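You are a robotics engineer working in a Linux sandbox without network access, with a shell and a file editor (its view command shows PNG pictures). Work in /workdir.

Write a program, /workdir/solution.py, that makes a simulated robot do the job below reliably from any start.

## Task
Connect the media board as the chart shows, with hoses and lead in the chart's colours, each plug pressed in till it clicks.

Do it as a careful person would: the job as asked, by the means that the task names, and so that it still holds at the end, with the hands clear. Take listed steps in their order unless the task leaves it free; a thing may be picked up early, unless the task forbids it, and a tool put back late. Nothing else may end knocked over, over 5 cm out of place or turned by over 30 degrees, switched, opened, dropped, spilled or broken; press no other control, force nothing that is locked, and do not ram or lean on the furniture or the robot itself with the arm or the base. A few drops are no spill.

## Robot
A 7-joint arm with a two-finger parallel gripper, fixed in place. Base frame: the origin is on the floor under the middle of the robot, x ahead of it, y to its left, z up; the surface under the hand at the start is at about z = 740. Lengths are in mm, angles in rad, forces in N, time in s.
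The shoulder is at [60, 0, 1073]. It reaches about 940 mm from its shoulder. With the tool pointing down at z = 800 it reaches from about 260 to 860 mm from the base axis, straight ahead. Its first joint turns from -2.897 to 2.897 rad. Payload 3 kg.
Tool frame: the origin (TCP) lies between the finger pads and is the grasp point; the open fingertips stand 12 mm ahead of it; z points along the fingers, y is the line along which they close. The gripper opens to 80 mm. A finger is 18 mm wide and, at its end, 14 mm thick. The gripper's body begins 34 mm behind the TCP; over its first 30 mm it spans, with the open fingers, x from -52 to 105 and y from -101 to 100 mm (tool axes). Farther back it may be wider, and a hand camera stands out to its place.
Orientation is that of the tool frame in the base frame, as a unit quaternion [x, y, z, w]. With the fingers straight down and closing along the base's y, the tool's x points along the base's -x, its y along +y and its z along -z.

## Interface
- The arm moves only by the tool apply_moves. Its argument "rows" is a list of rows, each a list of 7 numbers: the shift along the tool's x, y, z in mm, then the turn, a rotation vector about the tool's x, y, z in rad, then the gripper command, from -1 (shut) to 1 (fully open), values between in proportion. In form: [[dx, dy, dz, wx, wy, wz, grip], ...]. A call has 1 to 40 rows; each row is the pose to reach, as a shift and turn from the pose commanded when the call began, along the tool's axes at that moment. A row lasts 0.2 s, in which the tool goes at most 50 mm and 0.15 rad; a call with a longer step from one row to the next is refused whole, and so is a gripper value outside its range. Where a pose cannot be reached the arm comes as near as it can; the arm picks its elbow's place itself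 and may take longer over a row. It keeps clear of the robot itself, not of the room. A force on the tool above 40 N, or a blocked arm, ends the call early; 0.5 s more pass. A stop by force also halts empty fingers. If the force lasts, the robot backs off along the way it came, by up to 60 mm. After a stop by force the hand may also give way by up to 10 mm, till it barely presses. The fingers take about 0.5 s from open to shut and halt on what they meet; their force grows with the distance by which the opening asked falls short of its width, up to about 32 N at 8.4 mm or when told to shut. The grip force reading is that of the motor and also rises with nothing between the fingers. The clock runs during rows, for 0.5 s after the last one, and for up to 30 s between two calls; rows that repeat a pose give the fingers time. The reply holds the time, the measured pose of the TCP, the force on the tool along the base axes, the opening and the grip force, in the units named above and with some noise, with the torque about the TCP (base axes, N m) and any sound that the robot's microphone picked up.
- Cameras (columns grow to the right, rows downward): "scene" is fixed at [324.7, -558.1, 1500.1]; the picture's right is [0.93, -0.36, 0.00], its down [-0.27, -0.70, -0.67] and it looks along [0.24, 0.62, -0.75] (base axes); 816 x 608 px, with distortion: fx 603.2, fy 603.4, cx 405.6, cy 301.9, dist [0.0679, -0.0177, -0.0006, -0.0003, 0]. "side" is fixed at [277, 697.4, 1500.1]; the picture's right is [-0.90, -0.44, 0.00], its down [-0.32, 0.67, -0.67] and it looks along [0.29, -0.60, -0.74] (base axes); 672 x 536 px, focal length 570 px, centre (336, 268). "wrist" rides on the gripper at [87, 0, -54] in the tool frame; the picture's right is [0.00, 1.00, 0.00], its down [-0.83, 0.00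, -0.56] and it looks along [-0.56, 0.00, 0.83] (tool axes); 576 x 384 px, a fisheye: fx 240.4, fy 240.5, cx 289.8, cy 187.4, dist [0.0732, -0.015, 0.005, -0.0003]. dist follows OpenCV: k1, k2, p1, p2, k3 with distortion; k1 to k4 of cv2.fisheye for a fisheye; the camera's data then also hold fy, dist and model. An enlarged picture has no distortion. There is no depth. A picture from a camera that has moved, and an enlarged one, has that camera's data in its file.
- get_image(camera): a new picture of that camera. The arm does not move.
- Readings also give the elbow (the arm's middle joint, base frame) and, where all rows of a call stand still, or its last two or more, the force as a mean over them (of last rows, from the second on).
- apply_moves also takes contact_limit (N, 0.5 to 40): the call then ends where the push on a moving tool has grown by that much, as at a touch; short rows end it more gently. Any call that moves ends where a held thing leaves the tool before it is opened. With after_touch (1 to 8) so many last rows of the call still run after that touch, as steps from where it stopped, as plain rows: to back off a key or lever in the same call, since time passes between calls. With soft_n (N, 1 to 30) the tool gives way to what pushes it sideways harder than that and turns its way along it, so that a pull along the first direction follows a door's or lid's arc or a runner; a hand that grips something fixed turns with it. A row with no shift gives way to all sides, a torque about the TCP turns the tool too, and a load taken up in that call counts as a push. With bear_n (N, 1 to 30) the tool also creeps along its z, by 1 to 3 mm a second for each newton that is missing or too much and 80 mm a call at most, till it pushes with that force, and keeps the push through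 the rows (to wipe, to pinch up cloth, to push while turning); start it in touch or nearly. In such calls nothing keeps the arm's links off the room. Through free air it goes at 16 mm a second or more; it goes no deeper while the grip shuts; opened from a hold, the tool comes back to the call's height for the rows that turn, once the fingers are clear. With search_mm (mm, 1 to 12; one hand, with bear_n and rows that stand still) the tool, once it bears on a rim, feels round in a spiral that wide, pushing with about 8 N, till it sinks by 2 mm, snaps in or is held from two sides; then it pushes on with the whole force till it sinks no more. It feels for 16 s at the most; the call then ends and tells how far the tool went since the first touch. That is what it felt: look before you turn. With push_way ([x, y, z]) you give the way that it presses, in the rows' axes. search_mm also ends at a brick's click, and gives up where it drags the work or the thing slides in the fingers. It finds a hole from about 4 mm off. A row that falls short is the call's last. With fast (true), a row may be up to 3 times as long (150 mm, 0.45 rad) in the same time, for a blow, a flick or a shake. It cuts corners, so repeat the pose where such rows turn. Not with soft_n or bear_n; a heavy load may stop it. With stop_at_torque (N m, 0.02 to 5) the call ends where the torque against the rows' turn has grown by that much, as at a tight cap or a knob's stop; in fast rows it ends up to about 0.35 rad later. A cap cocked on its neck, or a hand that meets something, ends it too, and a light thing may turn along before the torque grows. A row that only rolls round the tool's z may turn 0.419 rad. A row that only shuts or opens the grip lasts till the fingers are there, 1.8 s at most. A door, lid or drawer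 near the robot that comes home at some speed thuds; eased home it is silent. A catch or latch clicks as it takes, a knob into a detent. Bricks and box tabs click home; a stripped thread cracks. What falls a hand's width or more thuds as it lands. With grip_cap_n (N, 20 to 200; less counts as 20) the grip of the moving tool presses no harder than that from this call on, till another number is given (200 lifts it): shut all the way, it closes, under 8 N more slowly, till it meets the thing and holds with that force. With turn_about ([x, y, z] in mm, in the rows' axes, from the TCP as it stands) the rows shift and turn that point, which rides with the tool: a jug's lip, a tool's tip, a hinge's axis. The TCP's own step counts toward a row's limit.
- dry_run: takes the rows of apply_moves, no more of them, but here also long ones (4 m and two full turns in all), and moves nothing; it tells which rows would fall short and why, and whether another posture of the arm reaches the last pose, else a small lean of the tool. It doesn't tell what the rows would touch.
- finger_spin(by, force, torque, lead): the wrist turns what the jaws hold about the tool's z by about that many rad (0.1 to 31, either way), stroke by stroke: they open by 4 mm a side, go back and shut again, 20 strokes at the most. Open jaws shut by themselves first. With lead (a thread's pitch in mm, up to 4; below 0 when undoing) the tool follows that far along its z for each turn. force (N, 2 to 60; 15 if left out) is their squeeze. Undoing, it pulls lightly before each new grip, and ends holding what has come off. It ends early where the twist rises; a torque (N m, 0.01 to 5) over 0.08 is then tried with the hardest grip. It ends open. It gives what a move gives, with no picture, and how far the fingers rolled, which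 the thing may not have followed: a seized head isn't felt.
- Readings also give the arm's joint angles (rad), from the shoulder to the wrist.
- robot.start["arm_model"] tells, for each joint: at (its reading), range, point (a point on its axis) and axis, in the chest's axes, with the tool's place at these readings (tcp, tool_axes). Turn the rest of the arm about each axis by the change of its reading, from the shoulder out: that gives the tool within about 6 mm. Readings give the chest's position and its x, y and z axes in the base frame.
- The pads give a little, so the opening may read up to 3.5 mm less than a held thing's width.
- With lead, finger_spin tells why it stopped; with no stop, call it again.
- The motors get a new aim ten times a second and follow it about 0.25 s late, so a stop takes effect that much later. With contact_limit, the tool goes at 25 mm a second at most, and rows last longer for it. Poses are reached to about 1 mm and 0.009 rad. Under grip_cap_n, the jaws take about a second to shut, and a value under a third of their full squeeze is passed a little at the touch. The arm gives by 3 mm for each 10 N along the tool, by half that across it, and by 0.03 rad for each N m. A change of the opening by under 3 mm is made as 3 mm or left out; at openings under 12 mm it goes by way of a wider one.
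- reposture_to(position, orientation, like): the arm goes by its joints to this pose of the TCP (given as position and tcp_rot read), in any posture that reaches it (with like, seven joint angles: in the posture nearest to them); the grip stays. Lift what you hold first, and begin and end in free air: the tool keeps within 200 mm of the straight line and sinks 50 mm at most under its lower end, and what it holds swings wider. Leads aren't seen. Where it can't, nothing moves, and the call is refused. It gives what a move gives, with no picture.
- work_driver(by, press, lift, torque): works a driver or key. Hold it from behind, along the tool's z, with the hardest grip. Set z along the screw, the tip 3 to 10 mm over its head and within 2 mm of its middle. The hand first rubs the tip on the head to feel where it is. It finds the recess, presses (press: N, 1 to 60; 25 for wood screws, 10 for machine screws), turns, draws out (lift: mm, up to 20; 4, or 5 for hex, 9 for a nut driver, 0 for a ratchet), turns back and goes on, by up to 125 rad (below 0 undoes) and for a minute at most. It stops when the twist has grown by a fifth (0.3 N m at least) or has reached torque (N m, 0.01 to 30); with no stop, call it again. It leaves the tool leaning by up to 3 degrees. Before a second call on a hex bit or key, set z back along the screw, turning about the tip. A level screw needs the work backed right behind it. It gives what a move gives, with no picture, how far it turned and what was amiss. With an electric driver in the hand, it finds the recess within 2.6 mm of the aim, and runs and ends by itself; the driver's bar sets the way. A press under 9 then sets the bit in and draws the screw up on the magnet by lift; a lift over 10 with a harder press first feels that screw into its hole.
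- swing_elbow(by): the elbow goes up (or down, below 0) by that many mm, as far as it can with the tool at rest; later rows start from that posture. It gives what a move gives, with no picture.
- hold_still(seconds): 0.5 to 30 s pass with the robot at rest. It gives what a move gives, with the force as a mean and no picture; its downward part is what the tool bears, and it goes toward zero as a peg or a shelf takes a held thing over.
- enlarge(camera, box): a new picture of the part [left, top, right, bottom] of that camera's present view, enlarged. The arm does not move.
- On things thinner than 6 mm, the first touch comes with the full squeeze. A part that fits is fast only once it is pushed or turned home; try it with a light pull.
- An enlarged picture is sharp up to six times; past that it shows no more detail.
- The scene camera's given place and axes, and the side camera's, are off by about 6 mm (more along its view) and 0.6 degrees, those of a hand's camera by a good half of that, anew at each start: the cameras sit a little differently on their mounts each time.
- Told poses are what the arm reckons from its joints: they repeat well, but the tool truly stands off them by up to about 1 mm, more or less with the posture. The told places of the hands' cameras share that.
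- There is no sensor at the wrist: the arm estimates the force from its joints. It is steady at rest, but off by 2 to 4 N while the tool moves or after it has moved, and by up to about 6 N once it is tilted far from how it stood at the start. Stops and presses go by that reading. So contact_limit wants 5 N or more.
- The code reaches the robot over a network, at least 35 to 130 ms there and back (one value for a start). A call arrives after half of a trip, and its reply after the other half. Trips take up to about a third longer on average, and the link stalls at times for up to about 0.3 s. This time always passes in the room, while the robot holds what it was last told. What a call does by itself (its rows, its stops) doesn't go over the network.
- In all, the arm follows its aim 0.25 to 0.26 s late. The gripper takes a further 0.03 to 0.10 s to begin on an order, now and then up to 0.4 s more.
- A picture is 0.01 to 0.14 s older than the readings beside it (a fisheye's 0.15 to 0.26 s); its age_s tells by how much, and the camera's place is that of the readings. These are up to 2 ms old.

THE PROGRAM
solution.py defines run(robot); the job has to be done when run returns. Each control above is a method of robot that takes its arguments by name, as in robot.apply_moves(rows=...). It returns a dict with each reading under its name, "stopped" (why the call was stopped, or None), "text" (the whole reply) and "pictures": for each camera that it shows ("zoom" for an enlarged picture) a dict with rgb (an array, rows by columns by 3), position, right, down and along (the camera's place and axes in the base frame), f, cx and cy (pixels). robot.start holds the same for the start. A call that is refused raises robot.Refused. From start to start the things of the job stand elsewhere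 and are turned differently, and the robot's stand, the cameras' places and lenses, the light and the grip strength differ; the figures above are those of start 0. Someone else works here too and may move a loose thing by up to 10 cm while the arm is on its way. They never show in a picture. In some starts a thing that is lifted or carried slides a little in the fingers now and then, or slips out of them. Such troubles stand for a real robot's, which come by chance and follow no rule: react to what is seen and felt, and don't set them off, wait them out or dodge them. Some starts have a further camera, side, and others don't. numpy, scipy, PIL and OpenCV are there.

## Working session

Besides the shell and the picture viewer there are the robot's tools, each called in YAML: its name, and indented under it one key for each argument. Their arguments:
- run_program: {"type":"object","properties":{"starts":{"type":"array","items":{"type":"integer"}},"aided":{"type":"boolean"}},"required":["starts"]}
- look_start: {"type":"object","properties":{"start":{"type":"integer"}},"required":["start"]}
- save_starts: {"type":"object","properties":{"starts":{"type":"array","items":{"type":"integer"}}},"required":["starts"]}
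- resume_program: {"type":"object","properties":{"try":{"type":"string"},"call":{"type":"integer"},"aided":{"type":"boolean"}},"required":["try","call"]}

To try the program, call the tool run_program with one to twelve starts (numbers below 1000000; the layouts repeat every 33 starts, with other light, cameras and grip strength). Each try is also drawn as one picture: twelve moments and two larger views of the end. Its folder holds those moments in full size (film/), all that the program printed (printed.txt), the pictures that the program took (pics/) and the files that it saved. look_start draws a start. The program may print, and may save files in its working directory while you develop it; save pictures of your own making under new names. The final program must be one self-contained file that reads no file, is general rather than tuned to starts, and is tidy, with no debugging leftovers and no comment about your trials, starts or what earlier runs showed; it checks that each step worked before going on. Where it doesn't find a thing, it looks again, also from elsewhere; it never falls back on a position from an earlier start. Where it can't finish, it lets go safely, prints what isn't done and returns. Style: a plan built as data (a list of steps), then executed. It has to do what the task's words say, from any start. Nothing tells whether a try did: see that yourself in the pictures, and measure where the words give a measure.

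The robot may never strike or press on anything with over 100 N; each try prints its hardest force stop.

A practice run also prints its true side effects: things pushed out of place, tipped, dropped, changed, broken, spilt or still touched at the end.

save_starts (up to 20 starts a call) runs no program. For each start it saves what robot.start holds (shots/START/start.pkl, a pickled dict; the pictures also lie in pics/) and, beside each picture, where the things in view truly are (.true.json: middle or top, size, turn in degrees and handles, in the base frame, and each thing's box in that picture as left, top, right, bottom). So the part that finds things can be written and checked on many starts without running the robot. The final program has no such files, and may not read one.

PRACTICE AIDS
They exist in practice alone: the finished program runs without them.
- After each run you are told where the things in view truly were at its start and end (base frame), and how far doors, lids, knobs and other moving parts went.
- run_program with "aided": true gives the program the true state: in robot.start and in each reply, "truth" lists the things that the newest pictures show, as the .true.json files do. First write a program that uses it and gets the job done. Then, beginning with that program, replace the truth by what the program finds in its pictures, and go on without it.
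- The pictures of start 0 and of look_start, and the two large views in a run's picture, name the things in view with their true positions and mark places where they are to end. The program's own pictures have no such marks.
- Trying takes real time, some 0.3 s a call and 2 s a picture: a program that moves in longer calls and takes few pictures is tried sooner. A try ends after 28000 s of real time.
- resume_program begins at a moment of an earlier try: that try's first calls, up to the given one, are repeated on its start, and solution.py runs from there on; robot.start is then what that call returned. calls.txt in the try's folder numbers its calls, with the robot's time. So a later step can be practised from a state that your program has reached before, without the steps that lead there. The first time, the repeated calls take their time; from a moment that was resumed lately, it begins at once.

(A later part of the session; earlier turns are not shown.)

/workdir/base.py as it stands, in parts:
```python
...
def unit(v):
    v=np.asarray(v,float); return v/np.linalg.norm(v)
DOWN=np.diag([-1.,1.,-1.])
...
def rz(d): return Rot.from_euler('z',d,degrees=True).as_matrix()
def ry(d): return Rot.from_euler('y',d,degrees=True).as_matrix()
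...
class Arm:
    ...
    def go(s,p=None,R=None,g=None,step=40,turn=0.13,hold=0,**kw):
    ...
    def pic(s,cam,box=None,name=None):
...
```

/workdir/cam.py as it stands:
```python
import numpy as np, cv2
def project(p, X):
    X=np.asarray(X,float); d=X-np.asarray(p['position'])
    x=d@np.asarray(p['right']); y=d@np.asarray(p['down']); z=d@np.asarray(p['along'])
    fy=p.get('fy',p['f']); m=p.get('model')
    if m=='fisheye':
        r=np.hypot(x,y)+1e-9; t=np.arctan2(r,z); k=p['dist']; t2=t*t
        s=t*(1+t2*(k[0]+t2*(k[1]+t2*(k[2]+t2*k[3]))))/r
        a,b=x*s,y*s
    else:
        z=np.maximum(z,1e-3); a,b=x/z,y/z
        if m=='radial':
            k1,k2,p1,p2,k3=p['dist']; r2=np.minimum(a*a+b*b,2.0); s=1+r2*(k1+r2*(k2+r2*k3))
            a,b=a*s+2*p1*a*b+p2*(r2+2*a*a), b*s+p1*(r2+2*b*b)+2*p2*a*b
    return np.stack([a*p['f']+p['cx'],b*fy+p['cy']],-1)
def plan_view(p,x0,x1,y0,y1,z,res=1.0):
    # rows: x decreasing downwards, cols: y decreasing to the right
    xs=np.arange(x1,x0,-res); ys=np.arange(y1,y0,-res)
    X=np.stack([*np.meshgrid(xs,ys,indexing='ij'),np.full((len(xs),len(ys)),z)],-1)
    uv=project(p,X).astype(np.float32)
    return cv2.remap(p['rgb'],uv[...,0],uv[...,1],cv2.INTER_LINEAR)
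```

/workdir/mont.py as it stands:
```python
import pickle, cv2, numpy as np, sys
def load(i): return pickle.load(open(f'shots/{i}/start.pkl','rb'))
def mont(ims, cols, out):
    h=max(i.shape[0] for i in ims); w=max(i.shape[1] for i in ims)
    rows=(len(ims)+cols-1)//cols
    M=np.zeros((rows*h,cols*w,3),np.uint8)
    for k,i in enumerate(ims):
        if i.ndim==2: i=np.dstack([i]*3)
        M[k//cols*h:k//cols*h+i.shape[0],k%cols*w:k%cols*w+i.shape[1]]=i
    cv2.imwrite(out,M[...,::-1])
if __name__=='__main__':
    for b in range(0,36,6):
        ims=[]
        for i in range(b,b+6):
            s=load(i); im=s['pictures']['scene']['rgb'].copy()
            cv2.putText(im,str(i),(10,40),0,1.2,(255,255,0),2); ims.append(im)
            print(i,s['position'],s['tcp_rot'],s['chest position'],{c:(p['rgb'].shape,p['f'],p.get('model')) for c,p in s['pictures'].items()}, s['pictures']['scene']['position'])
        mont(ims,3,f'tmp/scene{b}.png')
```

run_program:
  starts: [0]
  aided: true

```text
start 0: the program ran to its end; ended at 14 s after 17 calls; force stops 0; side effects: none; picture: runs/003_start0/film.png
truly, at the start (base frame, mm): blue hose middle [487.0, -148.0, 744.0]; blue hose plug middle [492.0, 1.0, 747.0], turned 177.0 degrees; blue hose plug middle [482.0, -298.0, 747.0], turned 176.0 degrees; blue hose middle [633.0, 284.0, 744.0]; blue hose plug middle [637.0, 433.0, 747.0], turned 177.0 degrees; blue hose plug middle [629.0, 134.0, 747.0], turned 177.0 degrees; red hose middle [484.0, 300.0, 744.0]; red hose plug middle [497.0, 449.0, 747.0], turned 177.0 degrees; red hose plug middle [472.0, 151.0, 747.0], turned 176.0 degrees; red hose middle [576.0, -144.0, 744.0]; red hose plug middle [581.0, 6.0, 747.0], turned -180.0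 degrees; red hose plug middle [571.0, -293.0, 747.0], turned 179.0 degrees; yellow hose middle [547.0, 308.0, 744.0]; yellow hose plug middle [567.0, 456.0, 747.0], turned 173.0 degrees; yellow hose plug middle [527.0, 160.0, 747.0], turned 172.0 degrees; yellow hose middle [534.0, -55.0, 744.0]
truly, at the end (base frame, mm): blue hose middle [487.0, -148.0, 744.0]; blue hose plug middle [492.0, 1.0, 747.0], turned 177.0 degrees; blue hose plug middle [482.0, -298.0, 747.0], turned 176.0 degrees; blue hose middle [633.0, 284.0, 744.0]; blue hose plug middle [637.0, 433.0, 747.0], turned 177.0 degrees; blue hose plug middle [629.0, 134.0, 747.0], turned 177.0 degrees; red hose middle [484.0, 300.0, 744.0]; red hose plug middle [497.0, 449.0, 747.0], turned 177.0 degrees; red hose plug middle [472.0, 151.0, 747.0], turned 176.0 degrees; red hose middle [576.0, -144.0, 744.0]; red hose plug middle [581.0, 6.0, 747.0], turned -180.0 degrees; red hose plug middle [571.0, -293.0, 747.0], turned 179.0 degrees; yellow hose middle [547.0, 308.0, 744.0]; yellow hose plug middle [567.0, 456.0, 747.0], turned 173.0 degrees; yellow hose plug middle [527.0, 160.0, 747.0], turned 172.0 degrees; yellow hose middle [534.0, -55.0, 744.0]
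tre': [633.0, 284.0, 744.0], 'corners': [[630.0, 156.0, 747.0], [630.0, 156.0, 747.0], [637.0, 412.0, 747.0], [637.0, 412.0, 747.0]], 'top_z': 747.0}, {'name': 'blue hose plug', 'centre': [637.0, 433.0, 747.0], 'size': [15.0, 15.0, 47.0], 'yaw': 177.0, 'tilt': 90, 'foot_top_z': [740.0, 755.0]}, {'name': 'blue hose plug', 'centre': [629.0, 134.0, 747.0], 'size': [15.0, 15.0, 47.0], 'yaw': 177.0, 'tilt': 90, 'foot_top_z': [740.0, 755.0]}, {'name': 'red hose', 'centre': [484.0, 300.0, 744.0], 'corners': [[473.0, 172.0, 747.0], [473.0, 172.0, 747.0], [495.0, 428.0, 747.0], [495.0, 428.0, 747.0]], 'top_z': 747.0}, {'name': 'red hose plug', 'centre': [497.0, 449.0, 747.0], 'size': [15.0, 15.0, 47.0], 'yaw': 177.0, 'tilt': 90, 'foot_top_z': [740.0, 755.0]}, {'name': 'red hose plug', 'centre': [472.0, 151.0, 747.0], 'size': [15.0, 15.0, 47.0], 'yaw': 176.0, 'tilt': 90, 'foot_top_z': [740.0, 755.0]}, {'name': 'red hose', 'centre': [576.0, -144.0, 744.0], 'corners': [[572.0, -272.0, 747.0], [572.0, -272.0, 747.0], [581.0, -16.0, 747.0], [581.0, -16.0, 747.0]], 'top_z': 747.0}, {'name': 'red hose plug', 'centre': [581.0, 6.0, 747.0], 'size': [15.0, 15.0, 47.0], 'yaw': -180.0, 'tilt': 90, 'foot_top_z': [740.0, 755.0]}, {'name': 'red hose plug', 'centre': [571.0, -293.0, 747.0], 'size': [15.0, 15.0, 47.0], 'yaw': 179.0, 'tilt': 90, 'foot_top_z': [740.0, 755.0]}, {'name': 'yellow hose', 'centre': [547.0, 308.0, 744.0], 'corners': [[530.0, 181.0, 747.0], [530.0, 181.0, 747.0], [564.0, 435.0, 747.0], [564.0, 435.0, 747.0]], 'top_z': 747.0}, {'name': 'yellow hose plug', 'centre': [567.0, 456.0, 747.0], 'size': [15.0, 15.0, 47.0], 'yaw': 173.0, 'tilt': 90, 'foot_top_z': [740.0, 755.0]}, {'name': 'yellow hose plug', 'centre': [527.0, 160.0, 747.0], 'size': [15.0, 15.0, 47.0], 'yaw': 172.0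, 'tilt': 90, 'foot_top_z': [740.0, 755.0]}, {'name': 'yellow hose', 'centre': [534.0, -55.0, 744.0], 'corners': [[520.0, 72.0, 747.0], [549.0, -182.0, 747.0], [549.0, -182.0, 747.0], [520.0, 72.0, 747.0]], 'top_z': 747.0}]
go [ 480.    0. 1050.] err [-0.1  0.1 -0.8] 0.23 t 8.2 F [0.2, -0.3, -2.0] gap 80.0 0.0 q [0.005, -0.365, -0.005, 2.515, -0.002, 0.986, 0.0] None
go [ 440.4 -227.4 1072.5] err [-0.8  0.3  0.3] 0.14 t 10.6 F [0.7, -1.7, -1.8] gap 16.1 0.0 q [-0.347, -0.265, 0.093, 2.449, -0.859, 1.204, 0.504] None
go [ 440.4 -227.4 1072.5] err [ 0.1 -0.4  0.3] 0.33 t 13.9 F [0.7, -1.8, -1.8] gap 16.1 0.1 q [-0.236, -0.264, -0.014, 2.445, -0.881, 1.223, -1.056] None
wall 19.568413257598877
```

```bash
cd /workdir; ls -R runs/003_start0 | head -80; cut -c1-600 runs/003_start0/printed.txt; cat runs/003_start0/calls.txt | cut -c1-200
```

```text
runs/003_start0:
calls.txt
chart.pkl
chart.png
film
film.png
hand_x.pkl
hand_x.png
hand_y.pkl
hand_y.png
pics
printed.txt
solution.py
sup.pkl
sup.png
tor.pkl
tor.png
w0.pkl
w0.png
w0z.pkl
w0z.png
w1.pkl
w1.png
w1z.pkl
w1z.png
w2.pkl
w2.png
w2z.pkl
w2z.png

runs/003_start0/film:
00_0s.png
01_0s.png
02_6s.png
03_6s.png
04_6s.png
05_6s.png
06_14s.png
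07_14s.png
08_14s.png
09_14s.png
10_14s.png
11_14s.png

runs/003_start0/pics:
000_scene.json
000_scene.png
000_side.json
000_side.png
000_wrist.json
000_wrist.png
001_zoom.json
001_zoom.png
002_zoom.json
002_zoom.png
003_zoom.json
003_zoom.png
005_wrist.json
005_wrist.png
006_zoom.json
006_zoom.png
008_wrist.json
008_wrist.png
009_zoom.json
009_zoom.png
012_wrist.json
012_wrist.png
013_zoom.json
013_zoom.png
016_zoom.json
016_zoom.png
019_zoom.json
019_zoom.png
/workdir/runs/003_start0
{'position': array([ 324.7, -558.1, 1500.1]), 'right': array([ 0.9344, -0.3564,  0.    ]), 'down': array([-0.2658, -0.6969, -0.6661]), 'along': array([ 0.2374,  0.6224, -0.7459]), 'f': 1639.5, 'cx': -134.9, 'cy': 604.9, 'age_s': 0.115} (606, 816, 3) 2.72 times; it has an f, cx and cy of its own dict_keys(['stopped', 'text', '2.72 times; it has an f, cx and cy of its own', 'truth', 'pictures'])
[{'name': 'blue hose', 'centre': [487.0, -148.0, 744.0], 'corners': [[483.0, -276.0, 747.0], [483.0, -276.0, 747.0], [492.0, -20.0, 747.0], [492.0, -20.0, 747.0]], 'top_z': 747.0}, {'name': 'blue hose plug', 'centre': [492.0, 1.0, 747.0], 'size': [15.0, 15.0, 47.0], 'yaw': 177.0, 'tilt': 90, 'foot_top_z': [740.0, 755.0]}, {'name': 'blue hose plug', 'centre': [482.0, -298.0, 747.0], 'size': [15.0, 15.0, 47.0], 'yaw': 176.0, 'tilt': 90, 'foot_top_z': [740.0, 755.0]}, {'name': 'blue hose', 'centre': [633.0, 284.0, 744.0], 'corners': [[630.0, 156.0, 747.0], [630.0, 156.0, 747.0], [637.0, 412.0, 74
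[{'name': 'blue hose', 'centre': [487.0, -148.0, 744.0], 'corners': [[483.0, -276.0, 747.0], [483.0, -276.0, 747.0], [492.0, -20.0, 747.0], [492.0, -20.0, 747.0]], 'top_z': 747.0}, {'name': 'blue hose plug', 'centre': [492.0, 1.0, 747.0], 'size': [15.0, 15.0, 47.0], 'yaw': 177.0, 'tilt': 90, 'foot_top_z': [740.0, 755.0]}, {'name': 'blue hose plug', 'centre': [482.0, -298.0, 747.0], 'size': [15.0, 15.0, 47.0], 'yaw': 176.0, 'tilt': 90, 'foot_top_z': [740.0, 755.0]}, {'name': 'blue hose', 'centre': [633.0, 284.0, 744.0], 'corners': [[630.0, 156.0, 747.0], [630.0, 156.0, 747.0], [637.0, 412.0, 74
[{'name': 'blue hose', 'centre': [487.0, -148.0, 744.0], 'corners': [[483.0, -276.0, 747.0], [483.0, -276.0, 747.0], [492.0, -20.0, 747.0], [492.0, -20.0, 747.0]], 'top_z': 747.0}, {'name': 'blue hose plug', 'centre': [492.0, 1.0, 747.0], 'size': [15.0, 15.0, 47.0], 'yaw': 177.0, 'tilt': 90, 'foot_top_z': [740.0, 755.0]}, {'name': 'blue hose plug', 'centre': [482.0, -298.0, 747.0], 'size': [15.0, 15.0, 47.0], 'yaw': 176.0, 'tilt': 90, 'foot_top_z': [740.0, 755.0]}, {'name': 'blue hose', 'centre': [633.0, 284.0, 744.0], 'corners': [[630.0, 156.0, 747.0], [630.0, 156.0, 747.0], [637.0, 412.0, 74
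go [680.  80. 950.] err [ 0.  -0.1  0.3] 0.11 t 2.1 F [0.8, 1.0, -2.0] gap 80.0 0.1 q [0.093, 0.363, 0.038, 1.901, -0.017, 0.881, 0.138] None
time: 2.1
position: [680.0, 79.9, 950.3]
tcp_rot: [-0.001, 1.0, 0.0, -0.001]
contact_force: [0.8, 1.0, -2.0]
wrist_torque: [0.0, 0.04, -0.08]
finger_gap: 80.0
grip_force: 0.1
joint angles: [0.093, 0.363, 0.038, 1.901, -0.017, 0.881, 0.138]
elbow: [247.7, 20.9, 1339.2]
joints allow a turn about the tool's z of: [2.094, -4.363]
chest position: [0.0, -0.1, 1073.1]
chest axes: [[1.0, 0.0, 0.0001], [0.0, 1.0, 0.0], [-0.0001, 0.0, 1.0]] dict_keys(['stopped', 'text', 'time', 'position', 'tcp_rot', 'contact_force', 'wrist_torque', 'finger_gap', 'grip_force', 'joint angles', 'elbow', "joints allow a turn about the tool's z of", 'chest position', 'chest axes', 'truth', 'pictures']) dict_keys([])
[{'name': 'blue hose', 'centre': [487.0, -148.0, 744.0], 'corners': [[483.0, -276.0, 747.0], [483.0, -276.0, 747.0], [492.0, -20.0, 747.0], [492.0, -20.0, 747.0]], 'top_z': 747.0}, {'name': 'blue hose plug', 'centre': [492.0, 1.0, 747.0], 'size': [15.0, 15.0, 47.0], 'yaw': 177.0, 'tilt': 90, 'foot_top_z': [740.0, 755.0]}, {'name': 'blue hose plug', 'centre': [482.0, -298.0, 747.0], 'size': [15.0, 15.0, 47.0], 'yaw': 176.0, 'tilt': 90, 'foot_top_z': [740.0, 755.0]}, {'name': 'blue hose', 'centre': [633.0, 284.0, 744.0], 'corners': [[630.0, 156.0, 747.0], [630.0, 156.0, 747.0], [637.0, 412.0, 74
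{'position': array([ 593.7,   80. , 1004.5]), 'right': array([-0.0023,  1.    , -0.0017]), 'down': array([0.8285, 0.0028, 0.5599]), 'along': array([ 5.599e-01, -1.000e-04, -8.285e-01]), 'f': 713.1, 'cx': 287.1, 'cy': 377.2, 'age_s': 0.207} (576, 576, 3)
go [480.   1. 820.] err [-0.7 -0.1 -0.3] 0.16 t 4.3 F [0.3, -1.4, -0.9] gap 80.0 0.0 q [0.002, 0.182, 0.0, 2.658, 0.003, 0.298, -0.003] None
go [620.  10. 820.] err [ 0.3 -0.3  0.2] 0.11 t 6.0 F [0.3, -1.4, -1.4] gap 80.0 0.2 q [0.016, 0.452, 0.002, 2.176, -0.002, 0.515, 0.017] None
[{'name': 'blue hose', 'centre': [487.0, -148.0, 744.0], 'corners': [[483.0, -276.0, 747.0], [483.0, -276.0, 747.0], [492.0, -20.0, 747.0], [492.0, -20.0, 747.0]], 'top_z': 747.0}, {'name': 'blue hose plug', 'centre': [492.0, 1.0, 747.0], 'size': [15.0, 15.0, 47.0], 'yaw': 177.0, 'tilt': 90, 'foot_top_z': [740.0, 755.0]}, {'name': 'blue hose plug', 'centre': [482.0, -298.0, 747.0], 'size': [15.0, 15.0, 47.0], 'yaw': 176.0, 'tilt': 90, 'foot_top_z': [740.0, 755.0]}, {'name': 'blue hose', 'centre': [633.0, 284.0, 744.0], 'corners': [[630.0, 156.0, 747.0], [630.0, 156.0, 747.0], [637.0, 412.0, 74
go [ 480.    0. 1050.] err [-0.1  0.1 -0.8] 0.23 t 8.2 F [0.2, -0.3, -2.0] gap 80.0 0.0 q [0.005, -0.365, -0.005, 2.515, -0.002, 0.986, 0.0] None
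go [ 440.4 -227.4 1072.5] err [-0.8  0.3  0.3] 0.14 t 10.6 F [0.7, -1.7, -1.8] gap 16.1 0.0 q [-0.347, -0.265, 0.093, 2.449, -0.859, 1.204, 0.504] None
go [ 440.4 -227.4 1072.5] err [ 0.1 -0.4  0.3] 0.33 t 13.9 F [0.7, -1.8, -1.8] gap 16.1 0.1 q [-0.236, -0.264, -0.014, 2.445, -0.881, 1.223, -1.056] None
wall 19.568413257598877
1 0.1 s enlarge
2 0.2 s enlarge
3 0.3 s enlarge
4 2.1 s apply_moves
5 2.2 s get_image
6 2.3 s enlarge
7 4.3 s apply_moves
8 4.4 s get_image
9 4.5 s enlarge
10 6.0 s apply_moves
11 6.1 s get_image
12 6.2 s enlarge
13 8.2 s apply_moves
14 10.6 s apply_moves
15 10.6 s enlarge
16 13.9 s apply_moves
17 13.9 s enlarge
```

```bash
cd /workdir && cat > m.py <<'E'
import sys, cv2
from mont import mont
# m.py out cols scale files...
out,cols,sc=sys.argv[1],int(sys.argv[2]),float(sys.argv[3])
ims=[]
for f in sys.argv[4:]:
    im=cv2.imread(f)[...,::-1]
    if sc>10: s=sc/max(im.shape[:2])
    else: s=sc
    im=cv2.resize(im,None,fx=s,fy=s,interpolation=cv2.INTER_AREA if s<1 else cv2.INTER_CUBIC)
    cv2.putText(im,f.split('/')[-1][:-4],(4,14),0,0.5,(0,255,0),1); ims.append(im)
mont(ims,cols,out)
E
d=runs/003_start0; python3 m.py tmp/a.png 2 1 $d/{chart,sup,hand_x,hand_y}.png;  python3 m.py tmp/b.png 3 1 $d/{w0,w1,w2,w0z,w1z,w2z}.png
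```

```text
(no output)
```

View /workdir/tmp/a.png

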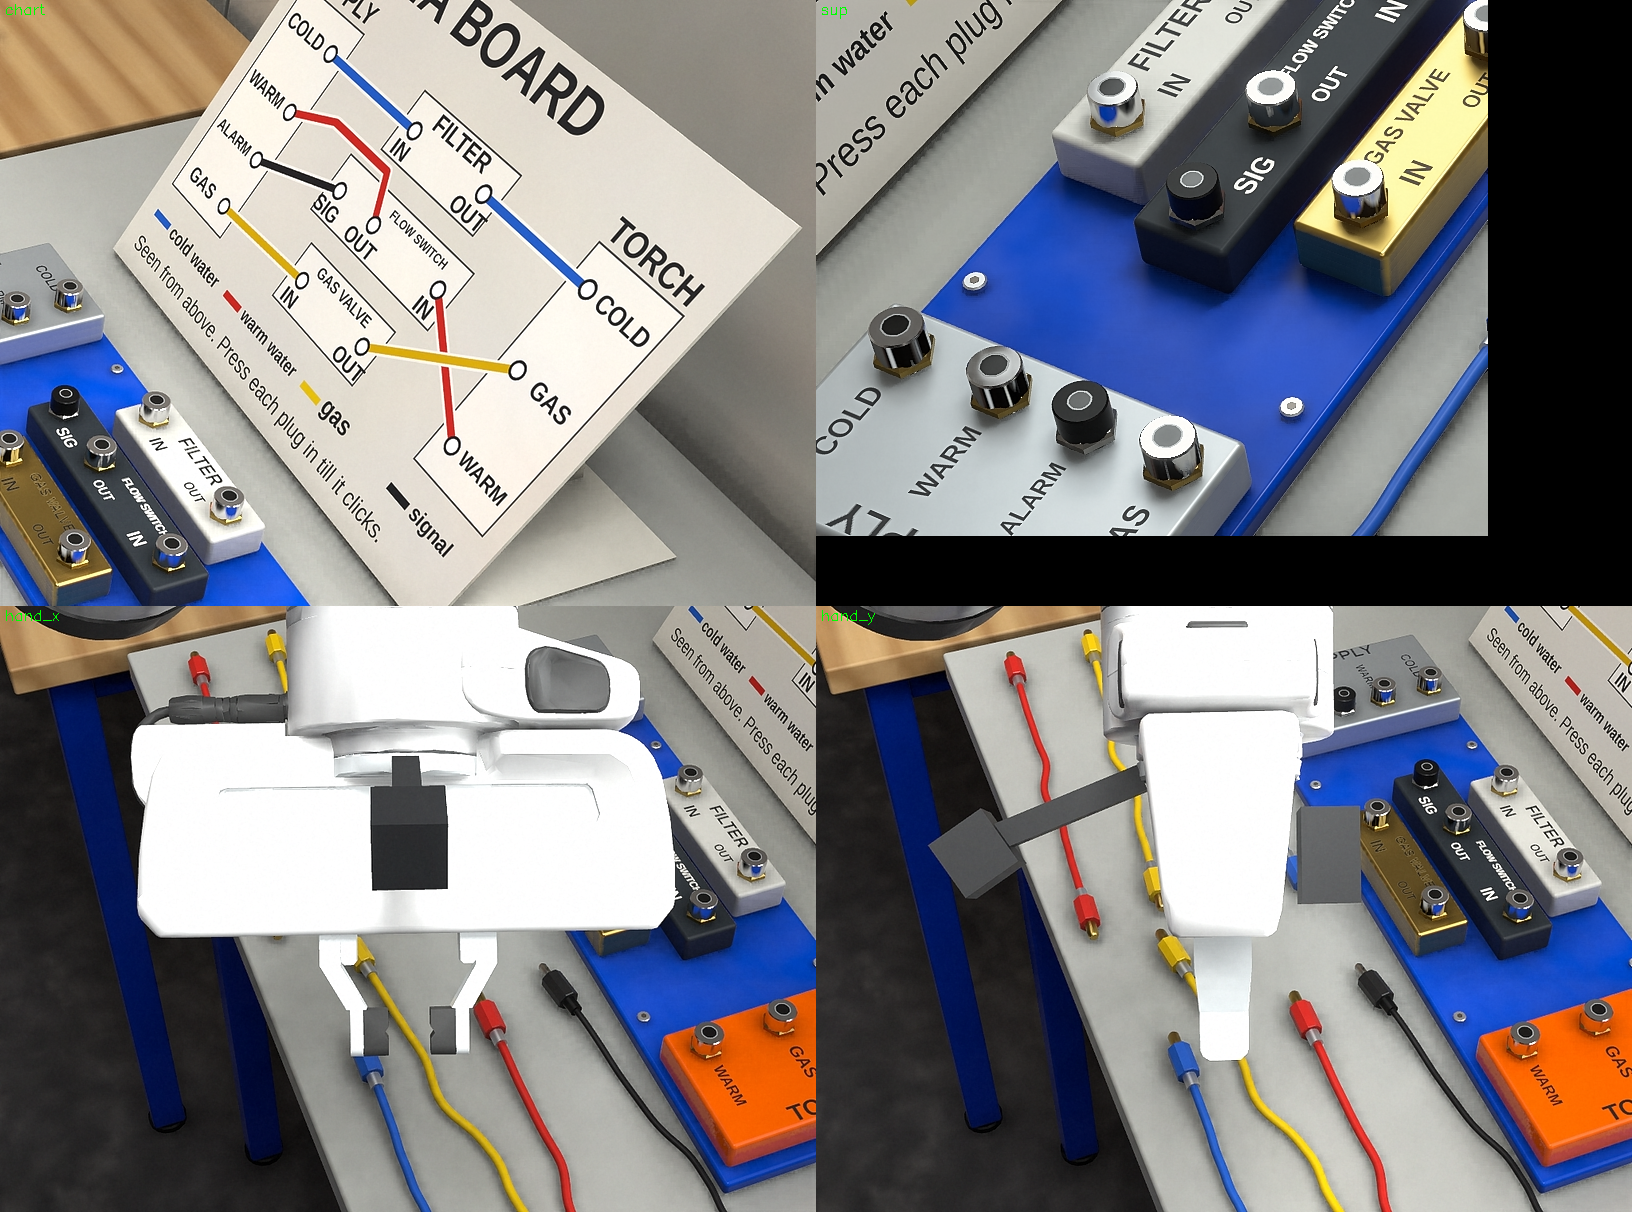

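View /workdir/tmp/b.png

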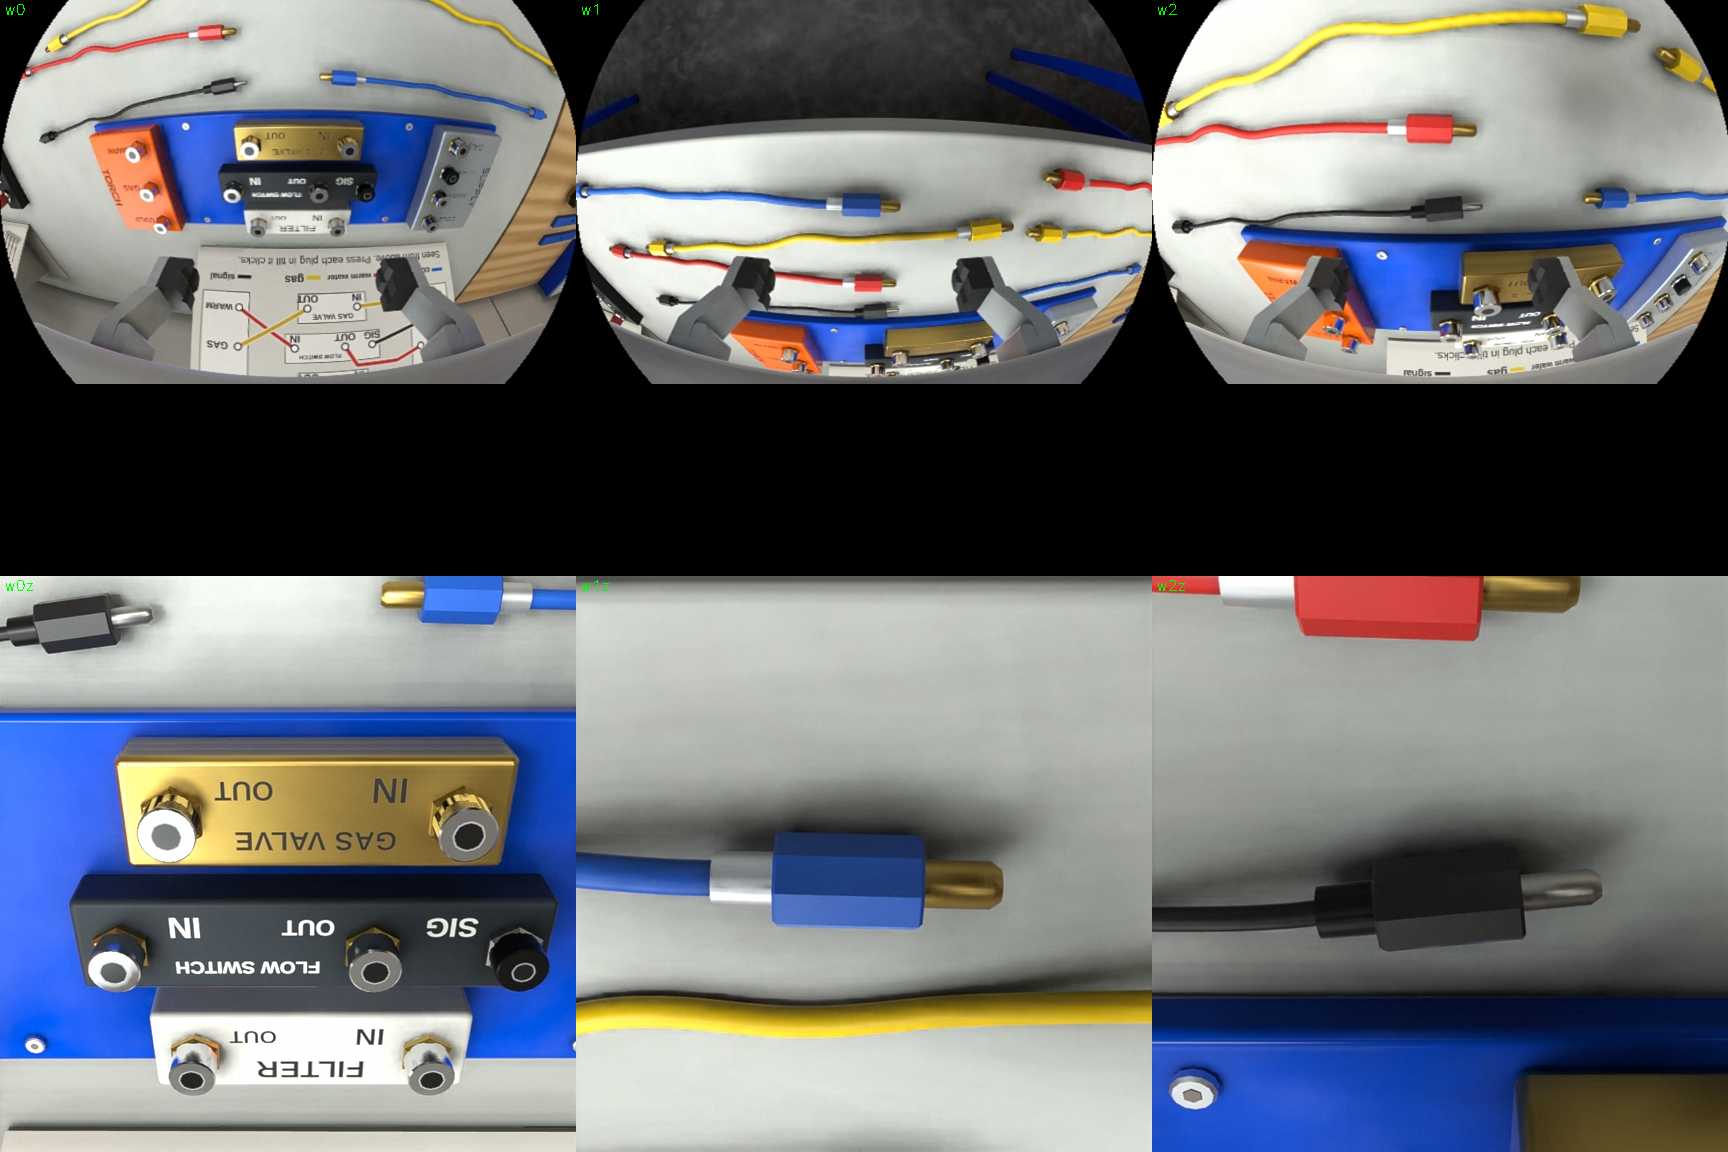

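```bash
cd /workdir && cat >> cam.py <<'E'
def ray(p,uv):
    uv=np.asarray(uv,float)
    a=(uv[...,0]-p['cx'])/p['f']; b=(uv[...,1]-p['cy'])/p.get('fy',p['f'])
    d=a[...,None]*np.asarray(p['right'])+b[...,None]*np.asarray(p['down'])+np.asarray(p['along'])
    return d/np.linalg.norm(d,axis=-1,keepdims=True)
def tri(obs):
    A=np.zeros((3,3)); b=np.zeros(3)
    for p,uv in obs:
        d=ray(p,uv); M=np.eye(3)-np.outer(d,d); A+=M; b+=M@p['position']
    return np.linalg.solve(A,b)
def onz(p,uv,z):
    d=ray(p,uv); return p['position']+d*((z-p['position'][2])/d[...,2])[...,None]
E
python3 - <<'E'
import pickle; from cam import *
L=lambda n: pickle.load(open(f'runs/003_start0/{n}.pkl','rb'))
w,s,c=L('w0z'),L('sup'),L('chart')
for n,a,b,cc in [('filt in',(432,1079-576),(1110-816,87),(155,402)),('flow out',(375,973-576),(1270-816,87),(101,446)),('sig',(523,972-576),(1191-816,178),(64,395)),('gv in',(468,835-576),(1357-816,178),(9,440))]:
    print(n,tri([(w,a),(s,b),(c,cc)]).round(1))
for n,a in [('filt out',(192,1079)),('flow in',(113,971)),('gv out',(166,835))]: print(n,onz(w,(a[0],a[1]-576),795).round(1))
for n,a in [('cold',(895,325)),('warm',(993,365)),('alarm',(1080,400)),('gas',(1167,435))]: print(n,onz(s,(a[0]-816,a[1]),790).round(1))
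for n in ['w1z','w2z','sup']: p=L(n); print(p['f'],p['cx'],p['cy'],p['along'],p['rgb'].shape)
E
cat > exp1.py <<'E'
def run(robot):
    a=Arm(robot); t0=time.time()
    def view(T,dist,az,tilt,half,name):
        # camera axis through T; tilt of the view from vertical
        R=rz(az)@ry(34.1-tilt)@DOWN
        al=R@unit([-0.561,0,0.828]); C=np.array(T)-dist*al
        a.go(C-R@[87,0,-54],R,hold=2)
        a.pic('wrist',[290-half,187-half,290+half,187+half],name)
    k=0
    for az,tilt in [(0,34),(0,5),(80,25),(-80,25)]:
        for T in [(735,250,790),(735,85,790),(735,-80,790)]:
            view(T,230,az,tilt,85,'b%02d'%k); k+=1
    a.go([560,0,950],DOWN)
    for i,T in enumerate([(581,6,747),(630,12,747)]):
        view(T,150,0,0,48,'pl%d0'%i)
        view(T,150,-90,50,48,'pl%d1'%i)
    a.go([560,0,950],DOWN,g=-0.4); a.pic('wrist',[240,240,340,340],'pads')
    a.go(g=1,hold=3); a.pic('wrist',[360,240,460,340],'pad')
    p=a.pic('wrist',[20,20,200,100],'corner'); print({k:v for k,v in p.items() if k!='rgb'},p['rgb'].shape)
    p=a.pic('wrist',[100,0,480,380],'wide'); print({k:v for k,v in p.items() if k!='rgb'},p['rgb'].shape)
    print('wall',time.time()-t0)
E
cat cam.py base.py exp1.py > solution.py
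```

```text
filt in [797.6 138.3 789.2]
flow out [745.  111.8 788.8]
sig [744.2 165.3 789.5]
gv in [691.5 138.1 788.1]
filt out [796.6  41.8 795. ]
flow in [743.2  17.2 795. ]
gv out [689.9  41.2 795. ]
cold [799.6 267.8 790. ]
warm [758.6 267.8 790. ]
alarm [723.3 267.7 790. ]
gas [688.6 267.6 790. ]
949.3 287.1 235.3 [ 5.620e-01  2.000e-04 -8.271e-01] (576, 576, 3)
949.3 287.1 235.3 [ 0.5605  0.     -0.8282] (576, 576, 3)
2733.4 902.4 265.6 [ 0.2926 -0.6035 -0.7417] (536, 672, 3)
```

run_program:
  starts: [0]

```text
start 0: the program ran to its end; ended at 50 s after 39 calls; force stops 1, the hardest at 52 N; side effects: none; picture: runs/004_start0/film.png
truly, at the start (base frame, mm): blue hose middle [487.0, -148.0, 744.0]; blue hose plug middle [492.0, 1.0, 747.0], turned 177.0 degrees; blue hose plug middle [482.0, -298.0, 747.0], turned 176.0 degrees; blue hose middle [633.0, 284.0, 744.0]; blue hose plug middle [637.0, 433.0, 747.0], turned 177.0 degrees; blue hose plug middle [629.0, 134.0, 747.0], turned 177.0 degrees; red hose middle [484.0, 300.0, 744.0]; red hose plug middle [497.0, 449.0, 747.0], turned 177.0 degrees; red hose plug middle [472.0, 151.0, 747.0], turned 176.0 degrees; red hose middle [576.0, -144.0, 744.0]; red hose plug middle [581.0, 6.0, 747.0], turned -180.0 degrees; red hose plug middle [571.0, -293.0, 747.0], turned 179.0 degrees; yellow hose middle [547.0, 308.0, 744.0]; yellow hose plug middle [567.0, 456.0, 747.0], turned 173.0 degrees; yellow hose plug middle [527.0, 160.0, 747.0], turned 172.0 degrees; yellow hose middle [534.0, -55.0, 744.0]
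truly, at the end (base frame, mm): blue hose middle [487.0, -148.0, 744.0]; blue hose plug middle [492.0, 1.0, 747.0], turned 177.0 degrees; blue hose plug middle [482.0, -298.0, 747.0], turned 176.0 degrees; blue hose middle [633.0, 284.0, 744.0]; blue hose plug middle [637.0, 433.0, 747.0], turned 177.0 degrees; blue hose plug middle [629.0, 134.0, 747.0], turned 177.0 degrees; red hose middle [484.0, 300.0, 744.0]; red hose plug middle [497.0, 449.0, 747.0], turned 177.0 degrees; red hose plug middle [472.0, 151.0, 747.0], turned 176.0 degrees; red hose middle [576.0, -144.0, 744.0]; red hose plug middle [581.0, 6.0, 747.0], turned -180.0 degrees; red hose plug middle [571.0, -293.0, 747.0], turned 179.0 degrees; yellow hose middle [547.0, 308.0, 744.0]; yellow hose plug middle [567.0, 456.0, 747.0], turned 173.0 degrees; yellow hose plug middle [527.0, 160.0, 747.0], turned 172.0 degrees; yellow hose middle [534.0, -55.0, 744.0]
0.14, 1.649, 0.283, 0.969, 1.353] None
go [731.5 -60.4 931.3] err [-0.2  0.7 -0.4] 0.12 t 29.2 F [2.4, 0.1, -2.9] gap 80.0 0.0 q [0.042, 0.564, -0.195, 1.635, 0.302, 1.021, 1.101] None
go [560.   0. 950.] err [-0.9  0.9 -1.1] 0.41 t 32.1 F [1.2, 0.4, -2.6] gap 80.0 0.0 q [0.065, 0.033, -0.063, 2.375, -0.002, 0.733, -0.005] None
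go [622.7   6.  803.5] err [ 0.4  0.8 -0.6] 0.29 t 34.1 F [2.2, 0.0, -3.1] gap 80.0 0.0 q [0.045, 0.771, -0.044, 1.6, 0.037, 1.363, -0.012] None
go [581.   22.5 815.3] err [ 0.   0.4 -0.5] 0.33 t 38.0 F [-0.4, -1.4, -1.1] gap 80.0 0.0 q [0.67, 0.471, -0.553, 2.293, -0.059, 0.487, 1.784] None
go [671.7  12.  803.5] err [-0.3  0.8 -0.1] 0.29 t 41.9 F [1.4, -1.3, -3.3] gap 80.0 0.2 q [0.026, 0.925, -0.012, 1.314, 0.023, 1.496, 0.007] None
go [630.   28.5 815.3] err [ 6.1 17.5 -9.5] 19.32 t 45.2 F [0.3, 2.4, -1.1] gap 80.0 0.0 q [0.456, 0.576, -0.346, 2.042, 0.044, 0.641, 1.384] stopped in row 13: the force on the tool passed its limit at 52 N (the readings are from after the stop); the commanded pose is now the measured one
time: 45.2
position: [636.1, 46.0, 805.8]
tcp_rot: [0.589, 0.803, -0.087, 0.025]
contact_force: [0.3, 2.4, -1.1]
wrist_torque: [0.43, 0.18, 0.12]
finger_gap: 80.0
grip_force: 0.0
joint angles: [0.456, 0.576, -0.346, 2.042, 0.044, 0.641, 1.384]
elbow: [284.9, 79.0, 1296.0]
joints allow a turn about the tool's z of: [1.222, -5.585]
chest position: [0.3, -0.3, 1073.1]
chest axes: [[1.0, -0.0001, -0.0002], [0.0001, 1.0, 0.0002], [0.0002, -0.0002, 1.0]]
stops so far: 1, the hardest at 52 N
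stopped in row 13: the force on the tool passed its limit at 52 N (the readings are from after the stop); the commanded pose is now the measured one
go [560.   0. 950.] err [-1.7  0.7 -1.2] 0.54 t 47.9 F [1.4, 0.8, -1.9] gap 24.2 0.0 q [0.208, 0.03, -0.206, 2.384, 0.003, 0.724, 0.005] None
go [560.   0. 950.] err [-1.6  0.6 -1.3] 0.62 t 49.8 F [1.3, 0.3, -1.7] gap 80.0 0.0 q [0.208, 0.03, -0.206, 2.382, 0.003, 0.724, 0.009] None
{'position': array([ 471.9,    1.9, 1002.7]), 'right': array([ 0.0082,  1.    , -0.0058]), 'down': array([ 0.8252, -0.0034,  0.5648]), 'along': array([ 0.5648, -0.0094, -0.8252]), 'f': 328.6, 'cx': 704.6, 'cy': 704.6, 'age_s': 0.19} (576, 576, 3)
{'position': array([ 471.9,    1.9, 1002.7]), 'right': array([ 0.0081,  1.    , -0.0058]), 'down': array([ 0.8252, -0.0034,  0.5648]), 'along': array([ 0.5648, -0.0094, -0.8252]), 'f': 233.8, 'cx': 287.3, 'cy': 281.6, 'age_s': 0.2} (576, 576, 3)
wall 49.86240768432617
```

```bash
cd /workdir && d=runs/004_start0; python3 m.py tmp/a.png 3 1 $d/b0{3,4,5,6,7,8}.png;  python3 m.py tmp/b.png 3 1 $d/{pl00,pl01,pl10,pads,pad,wide}.png
```

```text
(no output)
```

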